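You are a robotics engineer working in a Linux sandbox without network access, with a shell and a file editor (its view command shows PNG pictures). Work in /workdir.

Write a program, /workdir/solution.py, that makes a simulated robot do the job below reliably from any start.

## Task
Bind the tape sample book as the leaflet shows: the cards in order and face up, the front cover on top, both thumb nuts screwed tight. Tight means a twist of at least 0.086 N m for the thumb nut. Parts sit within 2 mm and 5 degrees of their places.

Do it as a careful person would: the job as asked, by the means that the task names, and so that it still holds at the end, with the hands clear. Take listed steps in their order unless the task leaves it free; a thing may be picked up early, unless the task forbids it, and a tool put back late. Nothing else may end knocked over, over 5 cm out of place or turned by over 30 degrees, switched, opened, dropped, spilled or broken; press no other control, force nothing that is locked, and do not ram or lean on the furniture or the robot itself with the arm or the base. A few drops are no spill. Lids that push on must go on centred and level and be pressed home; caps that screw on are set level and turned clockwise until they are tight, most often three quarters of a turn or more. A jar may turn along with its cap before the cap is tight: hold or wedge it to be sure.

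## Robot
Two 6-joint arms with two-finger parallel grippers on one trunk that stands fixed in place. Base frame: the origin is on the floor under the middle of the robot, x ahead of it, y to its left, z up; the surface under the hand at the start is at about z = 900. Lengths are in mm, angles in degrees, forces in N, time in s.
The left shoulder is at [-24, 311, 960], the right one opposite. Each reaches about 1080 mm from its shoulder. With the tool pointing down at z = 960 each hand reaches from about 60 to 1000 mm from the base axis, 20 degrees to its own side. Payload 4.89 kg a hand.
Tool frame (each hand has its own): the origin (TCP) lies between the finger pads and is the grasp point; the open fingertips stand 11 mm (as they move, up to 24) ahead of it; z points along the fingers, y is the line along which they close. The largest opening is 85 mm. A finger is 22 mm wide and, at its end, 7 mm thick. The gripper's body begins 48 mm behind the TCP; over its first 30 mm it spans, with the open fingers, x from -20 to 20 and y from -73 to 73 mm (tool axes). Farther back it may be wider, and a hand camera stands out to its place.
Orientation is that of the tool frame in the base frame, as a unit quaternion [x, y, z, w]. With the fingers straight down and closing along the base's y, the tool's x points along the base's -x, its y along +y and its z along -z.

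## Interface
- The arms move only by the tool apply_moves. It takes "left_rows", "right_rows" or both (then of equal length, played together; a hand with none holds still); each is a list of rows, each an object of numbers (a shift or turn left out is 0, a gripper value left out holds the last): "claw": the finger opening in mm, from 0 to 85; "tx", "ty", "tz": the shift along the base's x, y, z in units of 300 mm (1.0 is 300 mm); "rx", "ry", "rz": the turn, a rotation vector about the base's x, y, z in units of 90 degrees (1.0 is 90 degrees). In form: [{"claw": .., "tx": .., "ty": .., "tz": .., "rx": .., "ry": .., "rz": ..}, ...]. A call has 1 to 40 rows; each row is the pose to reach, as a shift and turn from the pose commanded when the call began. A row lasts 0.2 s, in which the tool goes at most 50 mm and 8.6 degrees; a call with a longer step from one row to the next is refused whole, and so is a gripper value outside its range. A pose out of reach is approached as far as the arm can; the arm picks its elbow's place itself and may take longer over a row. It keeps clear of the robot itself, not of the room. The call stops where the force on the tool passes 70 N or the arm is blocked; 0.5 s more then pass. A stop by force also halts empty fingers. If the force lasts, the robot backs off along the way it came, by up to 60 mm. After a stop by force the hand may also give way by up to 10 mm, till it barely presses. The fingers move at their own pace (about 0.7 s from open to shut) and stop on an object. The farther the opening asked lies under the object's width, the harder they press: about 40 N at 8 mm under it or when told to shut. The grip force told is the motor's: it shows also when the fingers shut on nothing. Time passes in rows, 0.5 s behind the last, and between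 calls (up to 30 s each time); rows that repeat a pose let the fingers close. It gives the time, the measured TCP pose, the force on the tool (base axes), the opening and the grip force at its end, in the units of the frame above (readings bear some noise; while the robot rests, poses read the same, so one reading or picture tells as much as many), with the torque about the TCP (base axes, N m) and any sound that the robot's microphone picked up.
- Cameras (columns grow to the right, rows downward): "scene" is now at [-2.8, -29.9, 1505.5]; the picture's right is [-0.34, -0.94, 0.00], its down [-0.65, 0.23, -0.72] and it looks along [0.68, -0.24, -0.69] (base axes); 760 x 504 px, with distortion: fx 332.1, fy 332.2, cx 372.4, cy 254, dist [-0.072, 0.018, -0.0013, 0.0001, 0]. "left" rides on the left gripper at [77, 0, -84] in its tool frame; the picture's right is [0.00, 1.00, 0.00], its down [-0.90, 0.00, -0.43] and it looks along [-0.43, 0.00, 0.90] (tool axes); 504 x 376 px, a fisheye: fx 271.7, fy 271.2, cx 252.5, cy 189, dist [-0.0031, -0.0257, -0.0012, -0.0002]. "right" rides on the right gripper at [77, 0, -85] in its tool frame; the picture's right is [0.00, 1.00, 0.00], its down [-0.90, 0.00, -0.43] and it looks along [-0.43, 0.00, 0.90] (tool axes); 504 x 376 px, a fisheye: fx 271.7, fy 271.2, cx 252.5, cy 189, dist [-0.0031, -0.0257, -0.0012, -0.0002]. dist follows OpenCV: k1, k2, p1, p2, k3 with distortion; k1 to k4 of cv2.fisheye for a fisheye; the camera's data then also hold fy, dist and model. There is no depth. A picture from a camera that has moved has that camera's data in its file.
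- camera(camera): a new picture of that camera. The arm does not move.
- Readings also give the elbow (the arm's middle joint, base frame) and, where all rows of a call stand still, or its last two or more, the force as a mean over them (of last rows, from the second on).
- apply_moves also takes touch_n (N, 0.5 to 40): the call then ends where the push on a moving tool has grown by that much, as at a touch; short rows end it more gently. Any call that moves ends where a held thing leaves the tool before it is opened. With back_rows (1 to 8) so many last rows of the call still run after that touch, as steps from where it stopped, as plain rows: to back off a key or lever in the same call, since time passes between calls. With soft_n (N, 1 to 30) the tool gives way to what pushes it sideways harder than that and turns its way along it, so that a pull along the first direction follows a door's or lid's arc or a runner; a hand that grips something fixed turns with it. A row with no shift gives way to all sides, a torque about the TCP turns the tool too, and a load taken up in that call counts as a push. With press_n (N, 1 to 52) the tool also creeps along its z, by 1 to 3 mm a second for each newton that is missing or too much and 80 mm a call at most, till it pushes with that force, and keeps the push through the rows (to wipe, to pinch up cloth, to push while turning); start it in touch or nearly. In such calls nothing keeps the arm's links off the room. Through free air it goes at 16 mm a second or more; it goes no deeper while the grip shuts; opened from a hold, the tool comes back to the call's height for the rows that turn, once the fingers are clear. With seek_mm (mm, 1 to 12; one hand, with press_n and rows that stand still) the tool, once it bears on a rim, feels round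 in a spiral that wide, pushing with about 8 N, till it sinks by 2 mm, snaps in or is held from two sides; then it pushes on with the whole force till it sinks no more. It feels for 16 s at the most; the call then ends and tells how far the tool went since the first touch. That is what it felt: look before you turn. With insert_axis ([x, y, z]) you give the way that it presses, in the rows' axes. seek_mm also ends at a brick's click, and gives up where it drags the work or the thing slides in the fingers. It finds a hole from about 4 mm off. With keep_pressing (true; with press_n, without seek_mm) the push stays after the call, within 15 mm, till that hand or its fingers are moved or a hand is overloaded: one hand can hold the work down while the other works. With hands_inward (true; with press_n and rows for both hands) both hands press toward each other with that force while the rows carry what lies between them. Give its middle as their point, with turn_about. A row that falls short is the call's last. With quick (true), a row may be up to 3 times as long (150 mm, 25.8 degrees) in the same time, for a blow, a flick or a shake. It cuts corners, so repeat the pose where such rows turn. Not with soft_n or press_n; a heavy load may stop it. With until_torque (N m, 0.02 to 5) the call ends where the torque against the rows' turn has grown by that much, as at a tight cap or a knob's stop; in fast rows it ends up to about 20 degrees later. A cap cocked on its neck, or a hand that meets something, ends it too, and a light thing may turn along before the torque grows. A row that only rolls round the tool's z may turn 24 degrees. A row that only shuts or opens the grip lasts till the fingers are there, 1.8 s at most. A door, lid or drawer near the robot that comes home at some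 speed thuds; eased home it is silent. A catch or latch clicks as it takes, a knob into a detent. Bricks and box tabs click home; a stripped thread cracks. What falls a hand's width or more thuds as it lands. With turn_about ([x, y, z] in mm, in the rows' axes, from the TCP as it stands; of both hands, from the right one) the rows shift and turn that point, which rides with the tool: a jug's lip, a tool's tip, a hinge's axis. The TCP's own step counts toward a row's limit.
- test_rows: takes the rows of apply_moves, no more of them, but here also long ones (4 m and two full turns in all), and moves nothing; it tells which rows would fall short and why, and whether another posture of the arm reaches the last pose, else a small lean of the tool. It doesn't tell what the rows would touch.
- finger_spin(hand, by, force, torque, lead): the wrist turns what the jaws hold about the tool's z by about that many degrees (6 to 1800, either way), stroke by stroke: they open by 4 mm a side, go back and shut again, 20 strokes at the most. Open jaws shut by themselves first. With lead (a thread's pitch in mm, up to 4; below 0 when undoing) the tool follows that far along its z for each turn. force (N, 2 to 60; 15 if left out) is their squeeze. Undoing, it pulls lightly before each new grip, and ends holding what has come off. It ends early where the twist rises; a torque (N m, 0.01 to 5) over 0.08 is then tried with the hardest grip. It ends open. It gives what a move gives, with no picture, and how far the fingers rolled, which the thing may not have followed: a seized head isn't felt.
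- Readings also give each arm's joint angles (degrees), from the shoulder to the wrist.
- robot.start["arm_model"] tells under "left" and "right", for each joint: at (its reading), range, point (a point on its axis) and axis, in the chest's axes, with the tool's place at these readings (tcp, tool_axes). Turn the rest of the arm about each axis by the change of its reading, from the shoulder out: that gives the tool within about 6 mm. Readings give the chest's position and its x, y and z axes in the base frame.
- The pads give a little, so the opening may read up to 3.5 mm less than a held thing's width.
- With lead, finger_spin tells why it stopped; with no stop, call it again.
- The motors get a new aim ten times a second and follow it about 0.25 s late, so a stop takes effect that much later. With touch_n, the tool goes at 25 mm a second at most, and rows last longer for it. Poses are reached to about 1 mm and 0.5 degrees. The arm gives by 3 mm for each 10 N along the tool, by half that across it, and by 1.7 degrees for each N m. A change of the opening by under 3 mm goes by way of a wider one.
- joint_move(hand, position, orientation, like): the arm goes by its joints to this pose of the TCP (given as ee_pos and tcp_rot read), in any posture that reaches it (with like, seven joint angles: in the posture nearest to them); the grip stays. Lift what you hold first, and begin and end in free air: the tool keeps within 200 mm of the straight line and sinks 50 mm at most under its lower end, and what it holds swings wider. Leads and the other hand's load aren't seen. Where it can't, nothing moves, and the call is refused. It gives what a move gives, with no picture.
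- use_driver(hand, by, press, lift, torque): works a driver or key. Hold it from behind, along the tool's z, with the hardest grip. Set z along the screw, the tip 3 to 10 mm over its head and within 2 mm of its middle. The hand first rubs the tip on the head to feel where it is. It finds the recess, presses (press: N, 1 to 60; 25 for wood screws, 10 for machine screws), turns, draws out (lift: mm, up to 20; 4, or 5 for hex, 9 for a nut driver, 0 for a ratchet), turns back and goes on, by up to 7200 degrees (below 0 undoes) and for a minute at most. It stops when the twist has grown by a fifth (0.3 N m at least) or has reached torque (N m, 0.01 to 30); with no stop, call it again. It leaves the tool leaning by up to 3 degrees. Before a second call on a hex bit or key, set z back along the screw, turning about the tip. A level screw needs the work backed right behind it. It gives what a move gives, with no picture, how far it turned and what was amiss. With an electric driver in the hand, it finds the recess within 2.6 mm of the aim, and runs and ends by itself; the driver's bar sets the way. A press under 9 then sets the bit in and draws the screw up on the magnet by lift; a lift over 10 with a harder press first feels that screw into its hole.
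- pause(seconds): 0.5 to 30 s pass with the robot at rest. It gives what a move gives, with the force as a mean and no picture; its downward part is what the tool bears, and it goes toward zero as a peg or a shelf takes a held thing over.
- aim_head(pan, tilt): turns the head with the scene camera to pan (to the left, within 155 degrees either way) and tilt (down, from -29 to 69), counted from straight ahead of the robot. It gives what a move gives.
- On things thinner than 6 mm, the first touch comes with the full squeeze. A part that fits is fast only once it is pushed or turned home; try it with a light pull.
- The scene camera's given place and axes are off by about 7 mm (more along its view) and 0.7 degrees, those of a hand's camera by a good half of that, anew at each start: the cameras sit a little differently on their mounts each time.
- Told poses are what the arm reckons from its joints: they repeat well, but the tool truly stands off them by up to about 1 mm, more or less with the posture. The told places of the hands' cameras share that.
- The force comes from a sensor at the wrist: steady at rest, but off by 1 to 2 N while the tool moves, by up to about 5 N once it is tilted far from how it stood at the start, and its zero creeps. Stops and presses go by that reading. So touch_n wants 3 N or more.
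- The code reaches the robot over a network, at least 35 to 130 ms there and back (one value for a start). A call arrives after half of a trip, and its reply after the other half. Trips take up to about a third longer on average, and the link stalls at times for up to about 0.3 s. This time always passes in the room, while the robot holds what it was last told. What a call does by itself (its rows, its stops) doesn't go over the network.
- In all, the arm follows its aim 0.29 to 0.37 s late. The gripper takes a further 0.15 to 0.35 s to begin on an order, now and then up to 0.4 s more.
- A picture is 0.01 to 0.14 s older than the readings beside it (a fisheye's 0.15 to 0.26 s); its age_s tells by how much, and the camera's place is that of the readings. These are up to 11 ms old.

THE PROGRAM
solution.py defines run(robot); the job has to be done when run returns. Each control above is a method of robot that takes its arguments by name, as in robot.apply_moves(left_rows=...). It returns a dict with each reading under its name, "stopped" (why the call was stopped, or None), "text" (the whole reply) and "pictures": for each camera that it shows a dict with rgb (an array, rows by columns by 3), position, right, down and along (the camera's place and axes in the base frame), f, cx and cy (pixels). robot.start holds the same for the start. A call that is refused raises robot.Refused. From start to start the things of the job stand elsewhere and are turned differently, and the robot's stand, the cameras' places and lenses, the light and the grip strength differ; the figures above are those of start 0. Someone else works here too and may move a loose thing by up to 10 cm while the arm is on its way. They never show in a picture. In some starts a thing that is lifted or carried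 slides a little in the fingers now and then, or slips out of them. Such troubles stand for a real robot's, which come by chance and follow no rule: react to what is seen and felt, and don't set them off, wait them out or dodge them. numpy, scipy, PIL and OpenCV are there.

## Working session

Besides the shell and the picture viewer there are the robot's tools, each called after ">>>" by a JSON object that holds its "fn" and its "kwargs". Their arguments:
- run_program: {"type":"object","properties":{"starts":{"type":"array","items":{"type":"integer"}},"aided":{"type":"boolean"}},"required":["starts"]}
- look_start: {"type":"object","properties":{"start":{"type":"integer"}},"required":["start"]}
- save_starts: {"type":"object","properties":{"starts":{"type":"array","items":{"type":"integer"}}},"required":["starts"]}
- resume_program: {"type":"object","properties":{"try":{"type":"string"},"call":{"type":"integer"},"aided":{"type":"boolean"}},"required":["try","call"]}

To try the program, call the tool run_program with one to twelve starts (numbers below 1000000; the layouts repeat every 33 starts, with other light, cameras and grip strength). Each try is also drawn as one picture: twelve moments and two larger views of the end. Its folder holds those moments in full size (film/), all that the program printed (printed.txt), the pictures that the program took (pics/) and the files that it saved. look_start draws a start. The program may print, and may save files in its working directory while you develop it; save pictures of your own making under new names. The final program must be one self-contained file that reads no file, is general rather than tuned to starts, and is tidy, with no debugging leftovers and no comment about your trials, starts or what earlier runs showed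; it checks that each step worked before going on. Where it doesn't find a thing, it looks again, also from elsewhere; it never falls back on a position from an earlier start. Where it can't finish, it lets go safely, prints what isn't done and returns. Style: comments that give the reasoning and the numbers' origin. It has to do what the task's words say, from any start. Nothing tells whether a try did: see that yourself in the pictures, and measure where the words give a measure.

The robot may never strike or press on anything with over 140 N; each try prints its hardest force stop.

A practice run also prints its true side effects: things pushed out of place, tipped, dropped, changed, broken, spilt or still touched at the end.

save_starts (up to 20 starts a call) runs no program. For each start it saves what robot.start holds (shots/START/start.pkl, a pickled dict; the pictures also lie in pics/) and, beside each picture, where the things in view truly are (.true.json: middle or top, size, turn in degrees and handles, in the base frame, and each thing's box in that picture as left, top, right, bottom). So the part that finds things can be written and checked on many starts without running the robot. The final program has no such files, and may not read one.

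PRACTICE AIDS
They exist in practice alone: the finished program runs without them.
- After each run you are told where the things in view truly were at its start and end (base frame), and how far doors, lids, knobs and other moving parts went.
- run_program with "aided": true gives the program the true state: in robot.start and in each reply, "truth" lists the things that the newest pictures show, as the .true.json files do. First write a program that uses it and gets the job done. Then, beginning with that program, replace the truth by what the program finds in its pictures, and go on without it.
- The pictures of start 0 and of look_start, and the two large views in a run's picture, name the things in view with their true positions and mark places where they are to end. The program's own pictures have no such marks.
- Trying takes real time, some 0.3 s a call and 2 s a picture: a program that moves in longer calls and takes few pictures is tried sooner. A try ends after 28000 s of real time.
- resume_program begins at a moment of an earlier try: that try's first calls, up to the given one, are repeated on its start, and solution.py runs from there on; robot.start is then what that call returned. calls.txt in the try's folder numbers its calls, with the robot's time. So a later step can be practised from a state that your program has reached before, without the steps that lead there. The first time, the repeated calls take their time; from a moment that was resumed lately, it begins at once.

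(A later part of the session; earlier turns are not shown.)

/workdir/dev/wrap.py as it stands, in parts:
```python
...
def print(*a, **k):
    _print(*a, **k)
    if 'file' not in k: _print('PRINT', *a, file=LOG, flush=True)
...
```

>>> {"fn": "run_program", "kwargs": {"starts": [3006,3009,3014,3017,3018,3020,3022,3023,3025,3029,3031,3034], "aided": false}}

```text
start 3006: the program ran to its end; ended at 1030 s after 434 calls; force stops 0; side effects: none; picture: runs/029_start3006/film.png
truly, at the start (base frame, mm): back cover middle [682.0, -275.0, 918.0], turned -71.0 degrees; red swatch card middle [469.0, -203.0, 915.0], turned -179.0 degrees; orange swatch card middle [839.0, -299.0, 915.0], turned -179.0 degrees; yellow swatch card middle [474.0, -379.0, 915.0], turned -179.0 degrees; green swatch card middle [836.0, -123.0, 915.0], turned -179.0 degrees; blue swatch card middle [467.0, -115.0, 915.0], turned -179.0 degrees; purple swatch card middle [841.0, -387.0, 915.0], turned -179.0 degrees; pink swatch card middle [471.0, -291.0, 915.0], turned -179.0 degrees; front cover middle [838.0, -214.0, 916.0], turned -179.0 degrees; thumb nut middle [590.0, -234.0, 906.0], turned 165.0 degrees; thumb nut middle [667.0, -132.0, 906.0], turned -19.0 degrees; sample book leaflet middle [628.0, -548.0, 1033.0], turned 179.0 degrees; card rest middle [470.0, -248.0, 907.0], turned -179.0 degrees; top drawer middle [550.0, -275.0, 779.0], slid to 0.0 (shut 0.0, open 475.0)
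truly, at the end (base frame, mm): back cover middle [683.0, -272.0, 918.0], turned -165.0 degrees; red swatch card middle [682.0, -269.0, 905.0], turned -165.0 degrees; orange swatch card middle [682.0, -269.0, 908.0], turned -165.0 degrees; yellow swatch card middle [682.0, -269.0, 911.0], turned -165.0 degrees; green swatch card middle [682.0, -270.0, 914.0], turned -165.0 degrees; blue swatch card middle [682.0, -269.0, 917.0], turned -164.0 degrees; purple swatch card middle [682.0, -269.0, 920.0], turned -164.0 degrees; pink swatch card middle [683.0, -269.0, 923.0], turned -165.0 degrees; front cover middle [683.0, -272.0, 927.0], turned -165.0 degrees; thumb nut middle [736.0, -275.0, 935.0], turned 89.0 degrees; thumb nut middle [639.0, -302.0, 935.0], turned -96.0 degrees; card rest middle [470.0, -248.0, 907.0], turned -179.0 degrees; sample book leaflet middle [628.0, -548.0, 1033.0], turned 179.0 degrees; card rest middle [838.0, -255.0, 907.0], turned -179.0 degrees; top drawer middle [550.0, -275.0, 779.0], slid to 0.0 (shut 0.0, open 475.0)
truly, parts that move: top drawer slides from 0 (shut) to 475 (open) mm: 0 at the start, 0 to 0 on the way, 0 at the end; second drawer slides from 0 (shut) to 475 (open) mm: 0 at the start, 0 to 0 on the way, 0 at the end
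Nut 1 bears a twist of 0.16 N m.
Nut 2 bears a twist of 0.17 N m.
The book is bound and both nuts are tight.

start 3009: the program ran to its end; ended at 845 s after 366 calls; force stops 0; side effects: none; picture: runs/029_start3009/film.png
truly, at the start (base frame, mm): back cover middle [673.0, -270.0, 918.0], turned -153.0 degrees; red swatch card middle [393.0, -211.0, 915.0], turned 173.0 degrees; orange swatch card middle [900.0, -289.0, 915.0], turned 177.0 degrees; yellow swatch card middle [372.0, -386.0, 915.0], turned 173.0 degrees; green swatch card middle [908.0, -113.0, 915.0], turned 177.0 degrees; blue swatch card middle [403.0, -124.0, 915.0], turned 173.0 degrees; purple swatch card middle [896.0, -377.0, 915.0], turned 177.0 degrees; pink swatch card middle [382.0, -299.0, 915.0], turned 173.0 degrees; front cover middle [904.0, -204.0, 916.0], turned 177.0 degrees; thumb nut middle [708.0, -165.0, 906.0], turned 28.0 degrees; thumb nut middle [566.0, -218.0, 906.0], turned 24.0 degrees; card rest middle [387.0, -255.0, 907.0], turned 173.0 degrees; sample book leaflet middle [640.0, -544.0, 1033.0], turned 180.0 degrees; top drawer middle [550.0, -275.0, 779.0], slid to 0.0 (shut 0.0, open 475.0)
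truly, at the end (base frame, mm): back cover middle [679.0, -271.0, 918.0], turned -160.0 degrees; red swatch card middle [678.0, -268.0, 905.0], turned -161.0 degrees; orange swatch card middle [678.0, -268.0, 908.0], turned -160.0 degrees; yellow swatch card middle [678.0, -268.0, 911.0], turned -160.0 degrees; green swatch card middle [677.0, -267.0, 914.0], turned -160.0 degrees; blue swatch card middle [678.0, -268.0, 917.0], turned -160.0 degrees; purple swatch card middle [678.0, -268.0, 920.0], turned -160.0 degrees; pink swatch card middle [678.0, -268.0, 923.0], turned -160.0 degrees; front cover middle [679.0, -271.0, 927.0], turned -160.0 degrees; thumb nut middle [637.0, -304.0, 935.0], turned 35.0 degrees; thumb nut middle [732.0, -270.0, 935.0], turned 26.0 degrees; sample book leaflet middle [640.0, -544.0, 1033.0], turned 180.0 degrees; card rest middle [387.0, -255.0, 907.0], turned 173.0 degrees; top drawer middle [550.0, -275.0, 779.0], slid to 0.0 (shut 0.0, open 475.0); card rest middle [902.0, -245.0, 907.0], turned 177.0 degrees
truly, parts that move: top drawer slides from 0 (shut) to 475 (open) mm: 0 at the start, 0 to 0 on the way, 0 at the end; second drawer slides from 0 (shut) to 475 (open) mm: 0 at the start, 0 to 0 on the way, 0 at the end
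Nut 1 bears a twist of 0.16 N m.
Nut 2 bears a twist of 0.17 N m.
The book is bound and both nuts are tight.

start 3014: the program ran to its end; ended at 815 s after 337 calls; force stops 0; side effects: none; picture: runs/029_start3014/film.png
truly, at the start (base frame, mm): back cover middle [689.0, -294.0, 918.0], turned -175.0 degrees; red swatch card middle [451.0, -202.0, 915.0], turned -167.0 degrees; orange swatch card middle [863.0, -279.0, 915.0], turned 176.0 degrees; yellow swatch card middle [491.0, -374.0, 915.0], turned -167.0 degrees; green swatch card middle [874.0, -103.0, 915.0], turned 176.0 degrees; blue swatch card middle [431.0, -117.0, 915.0], turned -167.0 degrees; purple swatch card middle [858.0, -366.0, 915.0], turned 176.0 degrees; pink swatch card middle [471.0, -288.0, 915.0], turned -167.0 degrees; front cover middle [868.0, -194.0, 916.0], turned 176.0 degrees; thumb nut middle [723.0, -179.0, 906.0], turned -30.0 degrees; thumb nut middle [634.0, -193.0, 906.0], turned 156.0 degrees; card rest middle [461.0, -246.0, 907.0], turned -167.0 degrees; sample book leaflet middle [676.0, -542.0, 1033.0], turned -180.0 degrees
truly, at the end (base frame, mm): back cover middle [690.0, -290.0, 918.0], turned 179.0 degrees; red swatch card middle [690.0, -287.0, 905.0], turned 179.0 degrees; orange swatch card middle [690.0, -287.0, 908.0], turned 179.0 degrees; yellow swatch card middle [690.0, -286.0, 911.0], turned 179.0 degrees; green swatch card middle [690.0, -287.0, 914.0], turned 179.0 degrees; blue swatch card middle [690.0, -287.0, 917.0], turned 179.0 degrees; purple swatch card middle [690.0, -287.0, 920.0], turned 179.0 degrees; pink swatch card middle [690.0, -287.0, 923.0], turned 179.0 degrees; front cover middle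 [690.0, -291.0, 927.0], turned 179.0 degrees; thumb nut middle [639.0, -306.0, 935.0], turned -34.0 degrees; thumb nut middle [739.0, -309.0, 935.0], turned 163.0 degrees; sample book leaflet middle [676.0, -542.0, 1033.0], turned -180.0 degrees; card rest middle [461.0, -246.0, 907.0], turned -167.0 degrees; card rest middle [866.0, -235.0, 907.0], turned 176.0 degrees; top drawer middle [600.0, -275.0, 779.0], slid to 0.0 (shut 0.0, open 475.0); second drawer middle [600.0, -275.0, 635.0], slid to 0.0 (shut 0.0, open 475.0)
truly, parts that move: top drawer slides from 0 (shut) to 475 (open) mm: 0 at the start, 0 to 0 on the way, 0 at the end; second drawer slides from 0 (shut) to 475 (open) mm: 0 at the start, 0 to 0 on the way, 0 at the end
Nut 1 bears a twist of 0.16 N m.
Nut 2 bears a twist of 0.22 N m.
The book is bound and both nuts are tight.

start 3017: the program ran to its end; ended at 859 s after 388 calls; force stops 0; side effects: none; picture: runs/029_start3017/film.png
truly, at the start (base frame, mm): back cover middle [624.0, -401.0, 918.0], turned -172.0 degrees; red swatch card middle [359.0, -356.0, 915.0], turned -168.0 degrees; orange swatch card middle [861.0, -441.0, 915.0], turned 169.0 degrees; yellow swatch card middle [394.0, -528.0, 915.0], turned -168.0 degrees; green swatch card middle [893.0, -268.0, 915.0], turned 169.0 degrees; blue swatch card middle [341.0, -269.0, 915.0], turned -168.0 degrees; purple swatch card middle [845.0, -528.0, 915.0], turned 169.0 degrees; pink swatch card middle [376.0, -442.0, 915.0], turned -168.0 degrees; front cover middle [877.0, -358.0, 916.0], turned 169.0 degrees; thumb nut middle [741.0, -306.0, 906.0], turned -169.0 degrees; thumb nut middle [561.0, -291.0, 906.0], turned 171.0 degrees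; card rest middle [368.0, -399.0, 907.0], turned -168.0 degrees
truly, at the end (base frame, mm): back cover middle [619.0, -405.0, 918.0], turned -176.0 degrees; red swatch card middle [619.0, -402.0, 905.0], turned -176.0 degrees; orange swatch card middle [619.0, -402.0, 908.0], turned -177.0 degrees; yellow swatch card middle [619.0, -402.0, 911.0], turned -176.0 degrees; green swatch card middle [619.0, -402.0, 914.0], turned -177.0 degrees; blue swatch card middle [619.0, -402.0, 917.0], turned -177.0 degrees; purple swatch card middle [619.0, -402.0, 920.0], turned -177.0 degrees; pink swatch card middle [619.0, -402.0, 923.0], turned -176.0 degrees; front cover middle [619.0, -405.0, 927.0], turned -176.0 degrees; thumb nut middle [570.0, -425.0, 935.0], turned -161.0 degrees; thumb nut middle [670.0, -419.0, 935.0], turned 179.0 degrees; card rest middle [368.0, -399.0, 907.0], turned -168.0 degrees; sample book leaflet middle [640.0, -694.0, 1033.0], turned 180.0 degrees; top drawer middle [550.0, -425.0, 779.0], slid to 0.0 (shut 0.0, open 475.0); card rest middle [869.0, -399.0, 907.0], turned 169.0 degrees; second drawer middle [550.0, -425.0, 635.0], slid to 0.0 (shut 0.0, open 475.0)
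truly, parts that move: top drawer slides from 0 (shut) to 475 (open) mm: 0 at the start, 0 to 0 on the way, 0 at the end; second drawer slides from 0 (shut) to 475 (open) mm: 0 at the start, 0 to 0 on the way, 0 at the end
Nut 1 bears a twist of 0.18 N m.
Nut 2 bears a twist of 0.17 N m.
The book is bound and both nuts are tight.

start 3018: the program ran to its end; ended at 1007 s after 480 calls; force stops 0; side effects: none; picture: runs/029_start3018/film.png
truly, at the start (base frame, mm): back cover middle [574.0, -358.0, 918.0], turned 176.0 degrees; red swatch card middle [341.0, -241.0, 915.0], turned -179.0 degrees; orange swatch card middle [871.0, -338.0, 915.0], turned -179.0 degrees; yellow swatch card middle [345.0, -417.0, 915.0], turned -179.0 degrees; green swatch card middle [869.0, -162.0, 915.0], turned -179.0 degrees; blue swatch card middle [339.0, -153.0, 915.0], turned -179.0 degrees; purple swatch card middle [872.0, -426.0, 915.0], turned -179.0 degrees; pink swatch card middle [343.0, -329.0, 915.0], turned -179.0 degrees; front cover middle [870.0, -253.0, 916.0], turned -179.0 degrees; thumb nut middle [635.0, -257.0, 906.0], turned 180.0 degrees; thumb nut middle [568.0, -258.0, 906.0], turned 150.0 degrees; card rest middle [342.0, -286.0, 907.0], turned -179.0 degrees; sample book leaflet middle [614.0, -597.0, 1033.0], turned 179.0 degrees
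truly, at the end (base frame, mm): back cover middle [577.0, -361.0, 918.0], turned 172.0 degrees; red swatch card middle [578.0, -357.0, 905.0], turned 172.0 degrees; orange swatch card middle [578.0, -357.0, 908.0], turned 172.0 degrees; yellow swatch card middle [578.0, -357.0, 911.0], turned 172.0 degrees; green swatch card middle [578.0, -357.0, 914.0], turned 172.0 degrees; blue swatch card middle [578.0, -357.0, 917.0], turned 172.0 degrees; purple swatch card middle [578.0, -357.0, 920.0], turned 172.0 degrees; pink swatch card middle [578.0, -357.0, 923.0], turned 172.0 degrees; front cover middle [577.0, -360.0, 927.0], turned 172.0 degrees; thumb nut middle [624.0, -384.0, 935.0], turned -173.0 degrees; thumb nut middle [525.0, -370.0, 935.0], turned 149.0 degrees; sample book leaflet middle [614.0, -597.0, 1033.0], turned 179.0 degrees; card rest middle [342.0, -286.0, 907.0], turned -179.0 degrees; top drawer middle [500.0, -325.0, 779.0], slid to 0.0 (shut 0.0, open 475.0); card rest middle [870.0, -294.0, 907.0], turned -179.0 degrees; second drawer middle [500.0, -325.0, 635.0], slid to 0.0 (shut 0.0, open 475.0)
truly, parts that move: top drawer slides from 0 (shut) to 475 (open) mm: 0 at the start, 0 to 0 on the way, 0 at the end; second drawer slides from 0 (shut) to 475 (open) mm: 0 at the start, 0 to 0 on the way, 0 at the end
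Trouble: the fingers didn't get hold of the nut
Nut 1 bears a twist of 0.15 N m.
Nut 2 bears a twist of 0.17 N m.
The book is bound and both nuts are tight.

start 3020: the program ran to its end; ended at 785 s after 344 calls; force stops 0; side effects: none; picture: runs/029_start3020/film.png
truly, at the start (base frame, mm): back cover middle [630.0, -298.0, 918.0], turned 171.0 degrees; red swatch card middle [435.0, -250.0, 915.0], turned -169.0 degrees; orange swatch card middle [818.0, -355.0, 915.0], turned -178.0 degrees; yellow swatch card middle [468.0, -423.0, 915.0], turned -169.0 degrees; green swatch card middle [812.0, -179.0, 915.0], turned -178.0 degrees; blue swatch card middle [418.0, -164.0, 915.0], turned -169.0 degrees; purple swatch card middle [821.0, -443.0, 915.0], turned -178.0 degrees; pink swatch card middle [451.0, -337.0, 915.0], turned -169.0 degrees; front cover middle [815.0, -270.0, 916.0], turned -178.0 degrees; thumb nut middle [663.0, -218.0, 906.0], turned -25.0 degrees; thumb nut middle [563.0, -205.0, 906.0], turned -175.0 degrees; sample book leaflet middle [629.0, -601.0, 1033.0], turned -179.0 degrees; card rest middle [443.0, -294.0, 907.0], turned -169.0 degrees
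truly, at the end (base frame, mm): back cover middle [635.0, -295.0, 918.0], turned 162.0 degrees; red swatch card middle [636.0, -292.0, 905.0], turned 162.0 degrees; orange swatch card middle [636.0, -291.0, 908.0], turned 162.0 degrees; yellow swatch card middle [636.0, -291.0, 911.0], turned 162.0 degrees; green swatch card middle [636.0, -292.0, 914.0], turned 162.0 degrees; blue swatch card middle [636.0, -291.0, 917.0], turned 162.0 degrees; purple swatch card middle [636.0, -291.0, 920.0], turned 162.0 degrees; pink swatch card middle [636.0, -291.0, 923.0], turned 162.0 degrees; front cover middle [635.0, -295.0, 927.0], turned 162.0 degrees; thumb nut middle [582.0, -296.0, 935.0], turned -16.0 degrees; thumb nut middle [677.0, -327.0, 935.0], turned -174.0 degrees; card rest middle [443.0, -294.0, 907.0], turned -169.0 degrees; card rest middle [816.0, -311.0, 907.0], turned -178.0 degrees; top drawer middle [550.0, -325.0, 779.0], slid to 0.0 (shut 0.0, open 475.0); sample book leaflet middle [629.0, -601.0, 1033.0], turned -179.0 degrees; second drawer middle [550.0, -325.0, 635.0], slid to 0.0 (shut 0.0, open 475.0)
truly, parts that move: top drawer slides from 0 (shut) to 475 (open) mm: 0 at the start, 0 to 0 on the way, 0 at the end; second drawer slides from 0 (shut) to 475 (open) mm: 0 at the start, 0 to 0 on the way, 0 at the end
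Nut 1 bears a twist of 0.17 N m.
Nut 2 bears a twist of 0.18 N m.
The book is bound and both nuts are tight.

start 3022: the program ran to its end; ended at 990 s after 427 calls; force stops 0; side effects: none; picture: runs/029_start3022/film.png
truly, at the start (base frame, mm): back cover middle [599.0, -316.0, 918.0], turned -175.0 degrees; red swatch card middle [396.0, -244.0, 915.0], turned -176.0 degrees; orange swatch card middle [874.0, -344.0, 915.0], turned 179.0 degrees; yellow swatch card middle [409.0, -420.0, 915.0], turned -176.0 degrees; green swatch card middle [877.0, -168.0, 915.0], turned 179.0 degrees; blue swatch card middle [389.0, -156.0, 915.0], turned -176.0 degrees; purple swatch card middle [873.0, -432.0, 915.0], turned 179.0 degrees; pink swatch card middle [402.0, -332.0, 915.0], turned -176.0 degrees; front cover middle [876.0, -259.0, 916.0], turned 179.0 degrees; thumb nut middle [723.0, -241.0, 906.0], turned -150.0 degrees; thumb nut middle [631.0, -189.0, 906.0], turned 164.0 degrees; card rest middle [399.0, -289.0, 907.0], turned -176.0 degrees; sample book leaflet middle [648.0, -593.0, 1033.0], turned 178.0 degrees
truly, at the end (base frame, mm): back cover middle [600.0, -318.0, 918.0], turned 179.0 degrees; red swatch card middle [600.0, -314.0, 905.0], turned 179.0 degrees; orange swatch card middle [599.0, -314.0, 908.0], turned 180.0 degrees; yellow swatch card middle [599.0, -314.0, 911.0], turned 179.0 degrees; green swatch card middle [600.0, -314.0, 914.0], turned 180.0 degrees; blue swatch card middle [600.0, -314.0, 917.0], turned 180.0 degrees; purple swatch card middle [599.0, -314.0, 920.0], turned 179.0 degrees; pink swatch card middle [599.0, -314.0, 923.0], turned 179.0 degrees; front cover middle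 [599.0, -318.0, 927.0], turned 179.0 degrees; thumb nut middle [549.0, -334.0, 935.0], turned -137.0 degrees; thumb nut middle [649.0, -335.0, 935.0], turned 175.0 degrees; card rest middle [399.0, -289.0, 907.0], turned -176.0 degrees; sample book leaflet middle [648.0, -593.0, 1033.0], turned 178.0 degrees; top drawer middle [550.0, -325.0, 779.0], slid to 0.0 (shut 0.0, open 475.0); card rest middle [875.0, -300.0, 907.0], turned 179.0 degrees; second drawer middle [550.0, -325.0, 635.0], slid to 0.0 (shut 0.0, open 475.0)
truly, parts that move: top drawer slides from 0 (shut) to 475 (open) mm: 0 at the start, 0 to 0 on the way, 0 at the end; second drawer slides from 0 (shut) to 475 (open) mm: 0 at the start, 0 to 0 on the way, 0 at the end
Nut 1 bears a twist of 0.12 N m.
Nut 2 bears a twist of 0.12 N m.
The book is bound and both nuts are tight.

start 3023: the program ran to its end; ended at 809 s after 352 calls; force stops 0; side effects: none; picture: runs/029_start3023/film.png
truly, at the start (base frame, mm): back cover middle [613.0, -316.0, 918.0], turned -154.0 degrees; red swatch card middle [410.0, -244.0, 915.0], turned -178.0 degrees; orange swatch card middle [908.0, -340.0, 915.0], turned 180.0 degrees; yellow swatch card middle [417.0, -420.0, 915.0], turned -178.0 degrees; green swatch card middle [908.0, -164.0, 915.0], turned 180.0 degrees; blue swatch card middle [407.0, -156.0, 915.0], turned -178.0 degrees; purple swatch card middle [907.0, -428.0, 915.0], turned 180.0 degrees; pink swatch card middle [414.0, -332.0, 915.0], turned -178.0 degrees; front cover middle [908.0, -255.0, 916.0], turned 180.0 degrees; thumb nut middle [676.0, -164.0, 906.0], turned 175.0 degrees; thumb nut middle [662.0, -233.0, 906.0], turned 145.0 degrees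; sample book leaflet middle [624.0, -589.0, 1033.0], turned -180.0 degrees; card rest middle [412.0, -288.0, 907.0], turned -178.0 degrees
truly, at the end (base frame, mm): back cover middle [613.0, -314.0, 918.0], turned -158.0 degrees; red swatch card middle [612.0, -311.0, 905.0], turned -157.0 degrees; orange swatch card middle [612.0, -311.0, 908.0], turned -157.0 degrees; yellow swatch card middle [611.0, -311.0, 911.0], turned -158.0 degrees; green swatch card middle [611.0, -311.0, 914.0], turned -158.0 degrees; blue swatch card middle [611.0, -311.0, 917.0], turned -158.0 degrees; purple swatch card middle [611.0, -311.0, 920.0], turned -158.0 degrees; pink swatch card middle [611.0, -311.0, 923.0], turned -158.0 degrees; front cover middle [612.0, -315.0, 927.0], turned -158.0 degrees; thumb nut middle [573.0, -349.0, 935.0], turned -177.0 degrees; thumb nut middle [665.0, -311.0, 935.0], turned 154.0 degrees; card rest middle [412.0, -288.0, 907.0], turned -178.0 degrees; sample book leaflet middle [624.0, -589.0, 1033.0], turned -180.0 degrees; top drawer middle [550.0, -325.0, 779.0], slid to 0.0 (shut 0.0, open 475.0); card rest middle [908.0, -296.0, 907.0], turned 180.0 degrees; second drawer middle [550.0, -325.0, 635.0], slid to 0.0 (shut 0.0, open 475.0)
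truly, parts that move: top drawer slides from 0 (shut) to 475 (open) mm: 0 at the start, 0 to 0 on the way, 0 at the end; second drawer slides from 0 (shut) to 475 (open) mm: 0 at the start, 0 to 0 on the way, 0 at the end
Trouble: stopped in row 13 (right hand): the held thing left the tool; the commanded pose is now the measured one
Nut 1 bears a twist of 0.16 N m.
Nut 2 bears a twist of 0.16 N m.
The book is bound and both nuts are tight.

start 3025: the program ran to its end; ended at 818 s after 340 calls; force stops 0; side effects: none; picture: runs/029_start3025/film.png
truly, at the start (base frame, mm): back cover middle [721.0, -319.0, 918.0], turned -170.0 degrees; red swatch card middle [514.0, -256.0, 915.0], turned 167.0 degrees; orange swatch card middle [891.0, -342.0, 915.0], turned 178.0 degrees; yellow swatch card middle [475.0, -428.0, 915.0], turned 167.0 degrees; green swatch card middle [897.0, -166.0, 915.0], turned 178.0 degrees; blue swatch card middle [533.0, -170.0, 915.0], turned 167.0 degrees; purple swatch card middle [888.0, -430.0, 915.0], turned 178.0 degrees; pink swatch card middle [495.0, -342.0, 915.0], turned 167.0 degrees; front cover middle [894.0, -258.0, 916.0], turned 178.0 degrees; thumb nut middle [649.0, -255.0, 906.0], turned 171.0 degrees; thumb nut middle [772.0, -231.0, 906.0], turned 77.0 degrees; card rest middle [504.0, -299.0, 907.0], turned 167.0 degrees; sample book leaflet middle [689.0, -588.0, 1033.0], turned 180.0 degrees
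truly, at the end (base frame, mm): back cover middle [723.0, -318.0, 918.0], turned -176.0 degrees; red swatch card middle [722.0, -315.0, 905.0], turned -175.0 degrees; orange swatch card middle [723.0, -315.0, 908.0], turned -175.0 degrees; yellow swatch card middle [723.0, -314.0, 911.0], turned -175.0 degrees; green swatch card middle [722.0, -314.0, 914.0], turned -176.0 degrees; blue swatch card middle [722.0, -314.0, 917.0], turned -176.0 degrees; purple swatch card middle [722.0, -315.0, 920.0], turned -176.0 degrees; pink swatch card middle [722.0, -315.0, 923.0], turned -176.0 degrees; front cover middle [722.0, -318.0, 927.0], turned -176.0 degrees; thumb nut middle [774.0, -331.0, 935.0], turned 179.0 degrees; thumb nut middle [674.0, -339.0, 935.0], turned 85.0 degrees; card rest middle [504.0, -299.0, 907.0], turned 167.0 degrees; sample book leaflet middle [689.0, -588.0, 1033.0], turned 180.0 degrees; card rest middle [892.0, -299.0, 907.0], turned 178.0 degrees; top drawer middle [600.0, -325.0, 779.0], slid to 0.0 (shut 0.0, open 475.0)
truly, parts that move: top drawer slides from 0 (shut) to 475 (open) mm: 0 at the start, 0 to 0 on the way, 0 at the end; second drawer slides from 0 (shut) to 475 (open) mm: 0 at the start, 0 to 0 on the way, 0 at the end
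Nut 1 bears a twist of 0.17 N m.
Nut 2 bears a twist of 0.18 N m.
The book is bound and both nuts are tight.

start 3029: the program ran to its end; ended at 819 s after 344 calls; force stops 0; side effects: none; picture: runs/029_start3029/film.png
truly, at the start (base frame, mm): back cover middle [684.0, -305.0, 918.0], turned -171.0 degrees; red swatch card middle [467.0, -257.0, 915.0], turned -173.0 degrees; orange swatch card middle [872.0, -344.0, 915.0], turned 175.0 degrees; yellow swatch card middle [487.0, -431.0, 915.0], turned -173.0 degrees; green swatch card middle [889.0, -169.0, 915.0], turned 175.0 degrees; blue swatch card middle [457.0, -169.0, 915.0], turned -173.0 degrees; purple swatch card middle [864.0, -432.0, 915.0], turned 175.0 degrees; pink swatch card middle [477.0, -344.0, 915.0], turned -173.0 degrees; front cover middle [880.0, -260.0, 916.0], turned 175.0 degrees; thumb nut middle [614.0, -191.0, 906.0], turned -172.0 degrees; thumb nut middle [675.0, -185.0, 906.0], turned -151.0 degrees; sample book leaflet middle [697.0, -595.0, 1033.0], turned 180.0 degrees; card rest middle [472.0, -301.0, 907.0], turned -173.0 degrees; top drawer middle [600.0, -325.0, 779.0], slid to 0.0 (shut 0.0, open 475.0)
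truly, at the end (base frame, mm): back cover middle [684.0, -304.0, 918.0], turned -176.0 degrees; red swatch card middle [684.0, -300.0, 905.0], turned -177.0 degrees; orange swatch card middle [684.0, -300.0, 908.0], turned -177.0 degrees; yellow swatch card middle [684.0, -301.0, 911.0], turned -177.0 degrees; green swatch card middle [684.0, -301.0, 914.0], turned -177.0 degrees; blue swatch card middle [684.0, -301.0, 917.0], turned -177.0 degrees; purple swatch card middle [684.0, -300.0, 920.0], turned -177.0 degrees; pink swatch card middle [684.0, -301.0, 923.0], turned -177.0 degrees; front cover middle [684.0, -304.0, 927.0], turned -177.0 degrees; thumb nut middle [735.0, -318.0, 935.0], turned -165.0 degrees; thumb nut middle [636.0, -324.0, 935.0], turned -147.0 degrees; card rest middle [472.0, -301.0, 907.0], turned -173.0 degrees; sample book leaflet middle [697.0, -595.0, 1033.0], turned 180.0 degrees; card rest middle [876.0, -301.0, 907.0], turned 175.0 degrees; top drawer middle [600.0, -325.0, 779.0], slid to 0.0 (shut 0.0, open 475.0); second drawer middle [600.0, -325.0, 635.0], slid to 0.0 (shut 0.0, open 475.0)
truly, parts that move: top drawer slides from 0 (shut) to 475 (open) mm: 0 at the start, 0 to 0 on the way, 0 at the end; second drawer slides from 0 (shut) to 475 (open) mm: 0 at the start, 0 to 0 on the way, 0 at the end
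Nut 1 bears a twist of 0.17 N m.
Nut 2 bears a twist of 0.19 N m.
The book is bound and both nuts are tight.

start 3031: the program ran to its end; ended at 820 s after 343 calls; force stops 0; side effects: none; picture: runs/029_start3031/film.png
truly, at the start (base frame, mm): back cover middle [671.0, -258.0, 918.0], turned -154.0 degrees; red swatch card middle [471.0, -195.0, 915.0], turned -179.0 degrees; orange swatch card middle [855.0, -297.0, 915.0], turned 166.0 degrees; yellow swatch card middle [473.0, -371.0, 915.0], turned -179.0 degrees; green swatch card middle [897.0, -126.0, 915.0], turned 166.0 degrees; blue swatch card middle [470.0, -107.0, 915.0], turned -179.0 degrees; purple swatch card middle [835.0, -383.0, 915.0], turned 166.0 degrees; pink swatch card middle [472.0, -283.0, 915.0], turned -179.0 degrees; front cover middle [875.0, -215.0, 916.0], turned 166.0 degrees; thumb nut middle [734.0, -152.0, 906.0], turned 155.0 degrees; thumb nut middle [642.0, -142.0, 906.0], turned 156.0 degrees; sample book leaflet middle [649.0, -548.0, 1033.0], turned -180.0 degrees; card rest middle [472.0, -239.0, 907.0], turned -179.0 degrees
truly, at the end (base frame, mm): back cover middle [670.0, -261.0, 918.0], turned -162.0 degrees; red swatch card middle [668.0, -258.0, 905.0], turned -162.0 degrees; orange swatch card middle [669.0, -258.0, 908.0], turned -162.0 degrees; yellow swatch card middle [669.0, -258.0, 911.0], turned -162.0 degrees; green swatch card middle [668.0, -258.0, 914.0], turned -162.0 degrees; blue swatch card middle [669.0, -258.0, 917.0], turned -162.0 degrees; purple swatch card middle [669.0, -258.0, 920.0], turned -162.0 degrees; pink swatch card middle [668.0, -258.0, 923.0], turned -162.0 degrees; front cover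 middle [670.0, -261.0, 927.0], turned -162.0 degrees; thumb nut middle [723.0, -262.0, 935.0], turned 155.0 degrees; thumb nut middle [628.0, -293.0, 935.0], turned 162.0 degrees; card rest middle [472.0, -239.0, 907.0], turned -179.0 degrees; sample book leaflet middle [649.0, -548.0, 1033.0], turned -180.0 degrees; card rest middle [866.0, -255.0, 907.0], turned 166.0 degrees; top drawer middle [550.0, -275.0, 779.0], slid to 0.0 (shut 0.0, open 475.0)
truly, parts that move: top drawer slides from 0 (shut) to 475 (open) mm: 0 at the start, 0 to 0 on the way, 0 at the end; second drawer slides from 0 (shut) to 475 (open) mm: 0 at the start, 0 to 0 on the way, 0 at the end
Nut 1 bears a twist of 0.20 N m.
Nut 2 bears a twist of 0.16 N m.
The book is bound and both nuts are tight.

start 3034: the program ran to its end; ended at 853 s after 348 calls; force stops 0; side effects: none; picture: runs/029_start3034/film.png
truly, at the start (base frame, mm): back cover middle [720.0, -293.0, 918.0], turned -154.0 degrees; red swatch card middle [471.0, -222.0, 915.0], turned 176.0 degrees; orange swatch card middle [900.0, -280.0, 915.0], turned -178.0 degrees; yellow swatch card middle [459.0, -397.0, 915.0], turned 176.0 degrees; green swatch card middle [894.0, -104.0, 915.0], turned -178.0 degrees; blue swatch card middle [478.0, -134.0, 915.0], turned 176.0 degrees; purple swatch card middle [904.0, -368.0, 915.0], turned -178.0 degrees; pink swatch card middle [465.0, -309.0, 915.0], turned 176.0 degrees; front cover middle [897.0, -195.0, 916.0], turned -178.0 degrees; thumb nut middle [722.0, -129.0, 906.0], turned -161.0 degrees; thumb nut middle [577.0, -200.0, 906.0], turned 55.0 degrees; sample book leaflet middle [668.0, -549.0, 1033.0], turned 180.0 degrees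; card rest middle [468.0, -266.0, 907.0], turned 176.0 degrees; top drawer middle [600.0, -275.0, 779.0], slid to 0.0 (shut 0.0, open 475.0)
truly, at the end (base frame, mm): back cover middle [723.0, -292.0, 918.0], turned -162.0 degrees; red swatch card middle [722.0, -288.0, 905.0], turned -161.0 degrees; orange swatch card middle [722.0, -288.0, 908.0], turned -162.0 degrees; yellow swatch card middle [722.0, -288.0, 911.0], turned -162.0 degrees; green swatch card middle [722.0, -288.0, 914.0], turned -162.0 degrees; blue swatch card middle [722.0, -288.0, 917.0], turned -162.0 degrees; purple swatch card middle [722.0, -288.0, 920.0], turned -161.0 degrees; pink swatch card middle [723.0, -288.0, 923.0], turned -161.0 degrees; front cover middle [724.0, -292.0, 927.0], turned -161.0 degrees; thumb nut middle [681.0, -324.0, 935.0], turned -156.0 degrees; thumb nut middle [776.0, -292.0, 935.0], turned 61.0 degrees; sample book leaflet middle [668.0, -549.0, 1033.0], turned 180.0 degrees; card rest middle [468.0, -266.0, 907.0], turned 176.0 degrees; card rest middle [899.0, -236.0, 907.0], turned -178.0 degrees; top drawer middle [600.0, -275.0, 779.0], slid to 0.0 (shut 0.0, open 475.0)
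truly, parts that move: top drawer slides from 0 (shut) to 475 (open) mm: 0 at the start, 0 to 0 on the way, 0 at the end; second drawer slides from 0 (shut) to 475 (open) mm: 0 at the start, 0 to 0 on the way, 0 at the end
Nut 1 bears a twist of 0.18 N m.
Nut 2 bears a twist of 0.17 N m.
The book is bound and both nuts are tight.
```

View /workdir/runs/029_start3023/film.png

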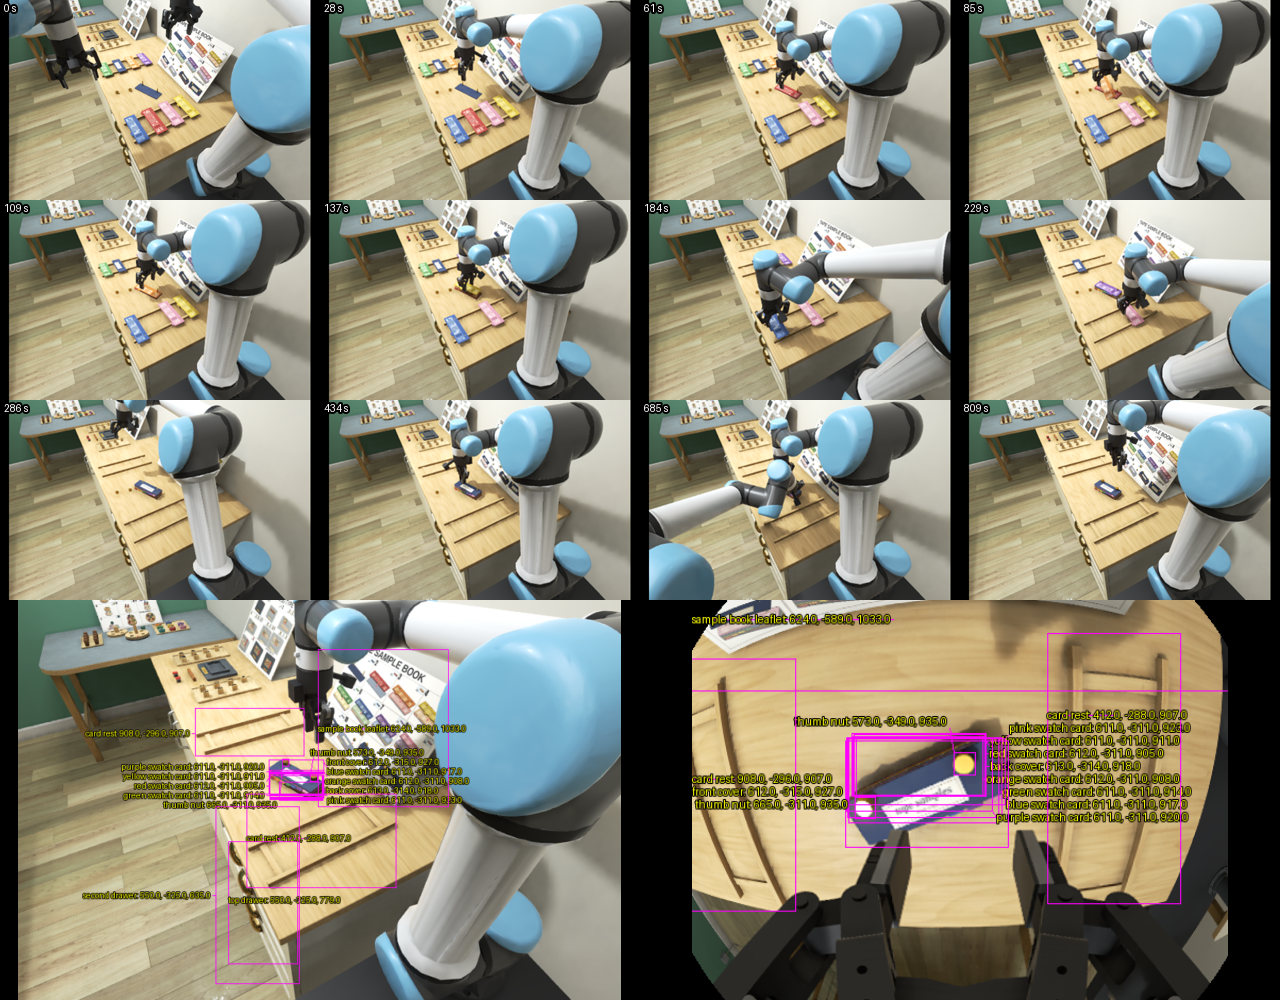

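```bash
cd /workdir; cmp solution.py /tmp/final_v29.py && echo same; ls runs/029_start3023 runs/029_start3023/film; ls runs/029_start3023/pics | wc -l; grep -n -i "left the tool\|stop\|thud\|sound" runs/029_start30{18,23}/calls.txt | head -20; head -5 runs/029_start3023/calls.txt
```

```text
same
runs/029_start3023:
calls.txt
film
film.png
pics
printed.txt
solution.py

runs/029_start3023/film:
00_0s.png
01_28s.png
02_61s.png
03_85s.png
04_109s.png
05_137s.png
06_184s.png
07_229s.png
08_286s.png
09_434s.png
10_685s.png
11_809s.png
188
1 3.0 s apply_moves
2 4.1 s apply_moves
3 5.9 s apply_moves
4 7.5 s apply_moves
5 7.6 s camera
```

```bash
cd /workdir; ls runs/029_start3023/pics | head -8; python3 - <<'X'
import cv2,numpy as np,glob,os,re
def pics(s):
    P=sorted(glob.glob(f'runs/029_start{s}/pics/*right.png'))
    C=[l.split() for l in open(f'runs/029_start{s}/calls.txt') if 'camera' in l]
    return P,C
def sheet(s,idx,out,w=252):
    P,C=pics(s); off=len(P)-len(C); tiles=[]
    for i in idx:
        im=cv2.resize(cv2.imread(P[i+off]),(w,w*376//504),interpolation=cv2.INTER_AREA)
        cv2.putText(im,f'#{C[i][0]} {C[i][1]}s',(3,14),0,0.5,(0,0,255),2); tiles.append(im)
    while len(tiles)%6: tiles.append(np.zeros_like(tiles[0]))
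    cv2.imwrite(out,np.vstack([np.hstack(tiles[i:i+6]) for i in range(0,len(tiles),6)]))
P,C=pics(3023); print(len(P),len(C))
sheet(3023,[i for i,c in enumerate(C) if 66<float(c[1])<118][:18],'/tmp/a.png')
P,C=pics(3018); print([(c[0],c[1]) for c in C][50:])
tiles=[]
for s in (3006,3009,3014,3017,3018,3020,3022,3023,3025,3029,3031,3034):
    f=cv2.imread(f'runs/029_start{s}/film.png'); im=cv2.resize(f[600:1000,690:1230],(380,281),interpolation=cv2.INTER_AREA)
    cv2.putText(im,str(s),(3,275),0,0.7,(0,0,255),2); tiles.append(im)
cv2.imwrite('/tmp/ends.png',np.vstack([np.hstack(tiles[i:i+4]) for i in (0,4,8)]))
X
```

```text
000_left.json
000_left.png
000_right.json
000_right.png
000_scene.json
000_scene.png
006_right.json
006_right.png
92 91
[('180', '264.9'), ('189', '281.5'), ('197', '293.2'), ('199', '295.5'), ('201', '296.7'), ('203', '299.7'), ('207', '303.9'), ('209', '305.3'), ('211', '308.1'), ('217', '317.7'), ('219', '318.9'), ('221', '321.9'), ('225', '326.2'), ('227', '327.5'), ('229', '330.7'), ('235', '340.9'), ('237', '342.1'), ('240', '346.5'), ('244', '350.3'), ('246', '351.5'), ('248', '353.3'), ('250', '354.4'), ('252', '357.4'), ('254', '359.3'), ('256', '361.4'), ('258', '363.6'), ('260', '366.4'), ('262', '368.3'), ('270', '383.1'), ('279', '449.0'), ('281', '450.8'), ('290', '519.3'), ('292', '521.1'), ('294', '522.8'), ('296', '524.0'), ('298', '525.1'), ('300', '527.7'), ('302', '529.6'), ('304', '531.8'), ('306', '533.9'), ('308', '536.9'), ('310', '538.8'), ('322', '561.0'), ('324', '562.2'), ('326', '563.3'), ('328', '565.9'), ('330', '567.8'), ('332', '569.7'), ('334', '571.8'), ('336', '574.9'), ('338', '576.4'), ('345', '589.9'), ('353', '653.5'), ('355', '654.7'), ('364', '724.4'), ('366', '725.5'), ('368', '726.7'), ('370', '728.5'), ('435',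 '871.4'), ('437', '872.6')]
```

View /tmp/a.png

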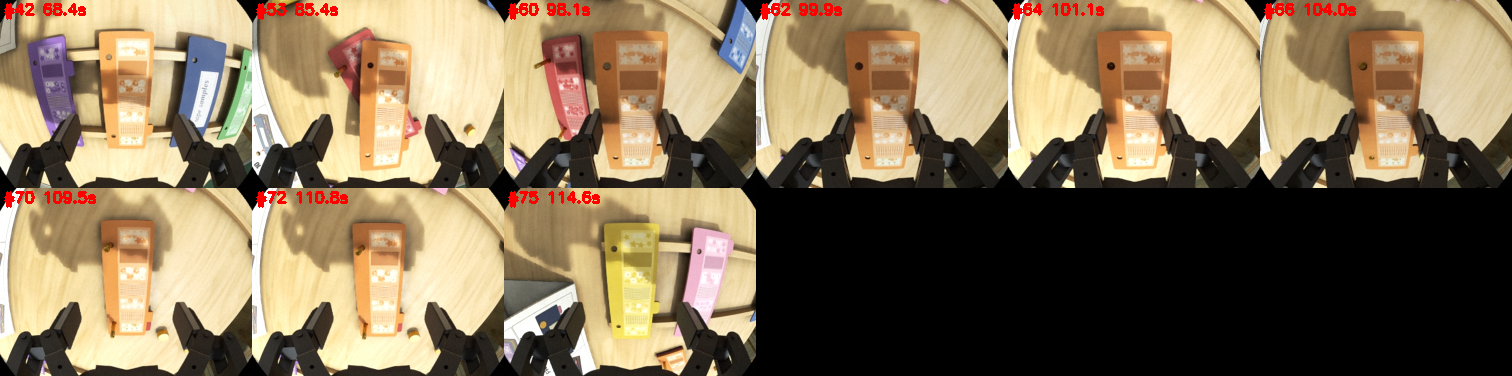

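View /tmp/ends.png

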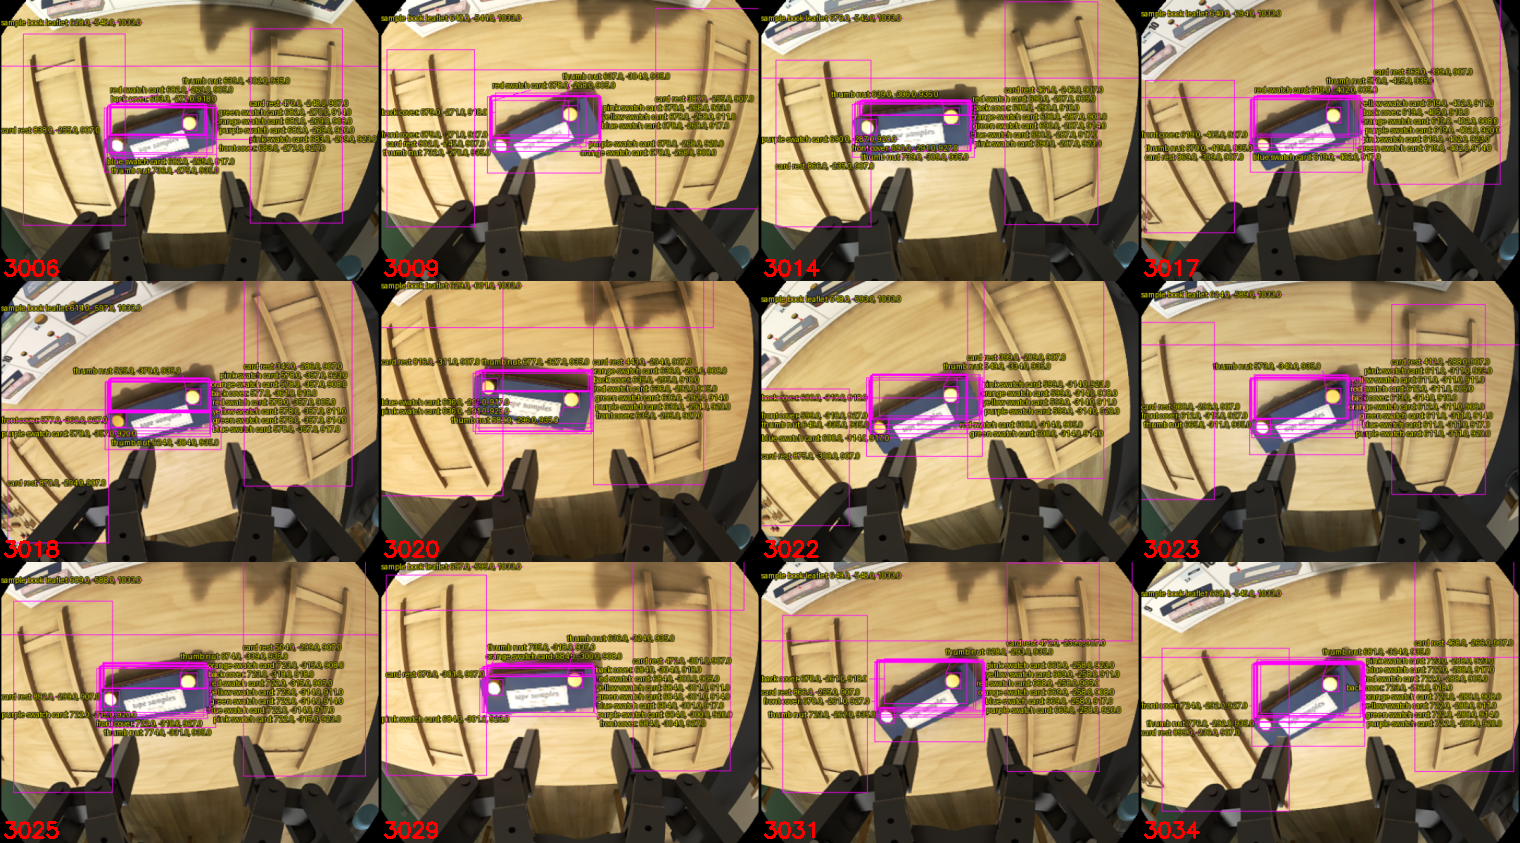

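```bash
cd /workdir; cat > /tmp/sh.py <<'X'
import cv2,numpy as np,glob,sys
def pics(s):
    P=sorted(glob.glob(f'runs/029_start{s}/pics/*right.png'))
    C=[l.split() for l in open(f'runs/029_start{s}/calls.txt') if 'camera' in l]
    return P,C
def sheet(s,t0,t1,out,w=216,n=7):
    P,C=pics(s); off=len(P)-len(C); tiles=[]
    for i,c in enumerate(C):
        if not t0<float(c[1])<t1: continue
        im=cv2.resize(cv2.imread(P[i+off]),(w,w*376//504),interpolation=cv2.INTER_AREA)
        cv2.putText(im,f'#{c[0]} {c[1]}s',(3,14),0,0.5,(0,0,255),2); tiles.append(im)
    while len(tiles)%n: tiles.append(np.zeros_like(tiles[0]))
    cv2.imwrite(out,np.vstack([np.hstack(tiles[i:i+n]) for i in range(0,len(tiles),n)]))
if __name__=='__main__': sheet(int(sys.argv[1]),float(sys.argv[2]),float(sys.argv[3]),sys.argv[4])
X
python3 /tmp/sh.py 3018 345 600 /tmp/b.png
python3 - <<'X'
import sys; sys.path.insert(0,'/tmp')
import sh
for s in (3006,3009,3014,3017,3018,3020,3022,3023,3025,3029,3031,3034):
    L=[l.split() for l in open(f'runs/029_start{s}/calls.txt')]
    sp=[int(l[0]) for l in L if 'finger_spin' in l]
    print(s,'pictures',sum('camera' in l for l in L),'first spin at call',sp[0],'spins',sp[:4],len(sp)-4,'end',L[-1][0])
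X
```

```text
3006 pictures 103 first spin at call 279 spins [279, 290, 329, 341] 7 end 434
3009 pictures 93 first spin at call 231 spins [231, 242, 278, 289] 6 end 366
3014 pictures 87 first spin at call 201 spins [201, 212, 248, 259] 6 end 337
3017 pictures 96 first spin at call 245 spins [245, 256, 291, 302] 6 end 388
3018 pictures 110 first spin at call 275 spins [275, 286, 349, 360] 7 end 480
3020 pictures 91 first spin at call 209 spins [209, 220, 255, 266] 6 end 344
3022 pictures 92 first spin at call 214 spins [214, 225, 260, 271] 12 end 427
3023 pictures 91 first spin at call 222 spins [222, 232, 267, 278] 6 end 352
3025 pictures 87 first spin at call 201 spins [201, 212, 248, 259] 6 end 340
3029 pictures 88 first spin at call 209 spins [209, 220, 255, 266] 6 end 344
3031 pictures 88 first spin at call 205 spins [205, 216, 252, 263] 6 end 343
3034 pictures 88 first spin at call 201 spins [201, 212, 247, 258] 9 end 348
```

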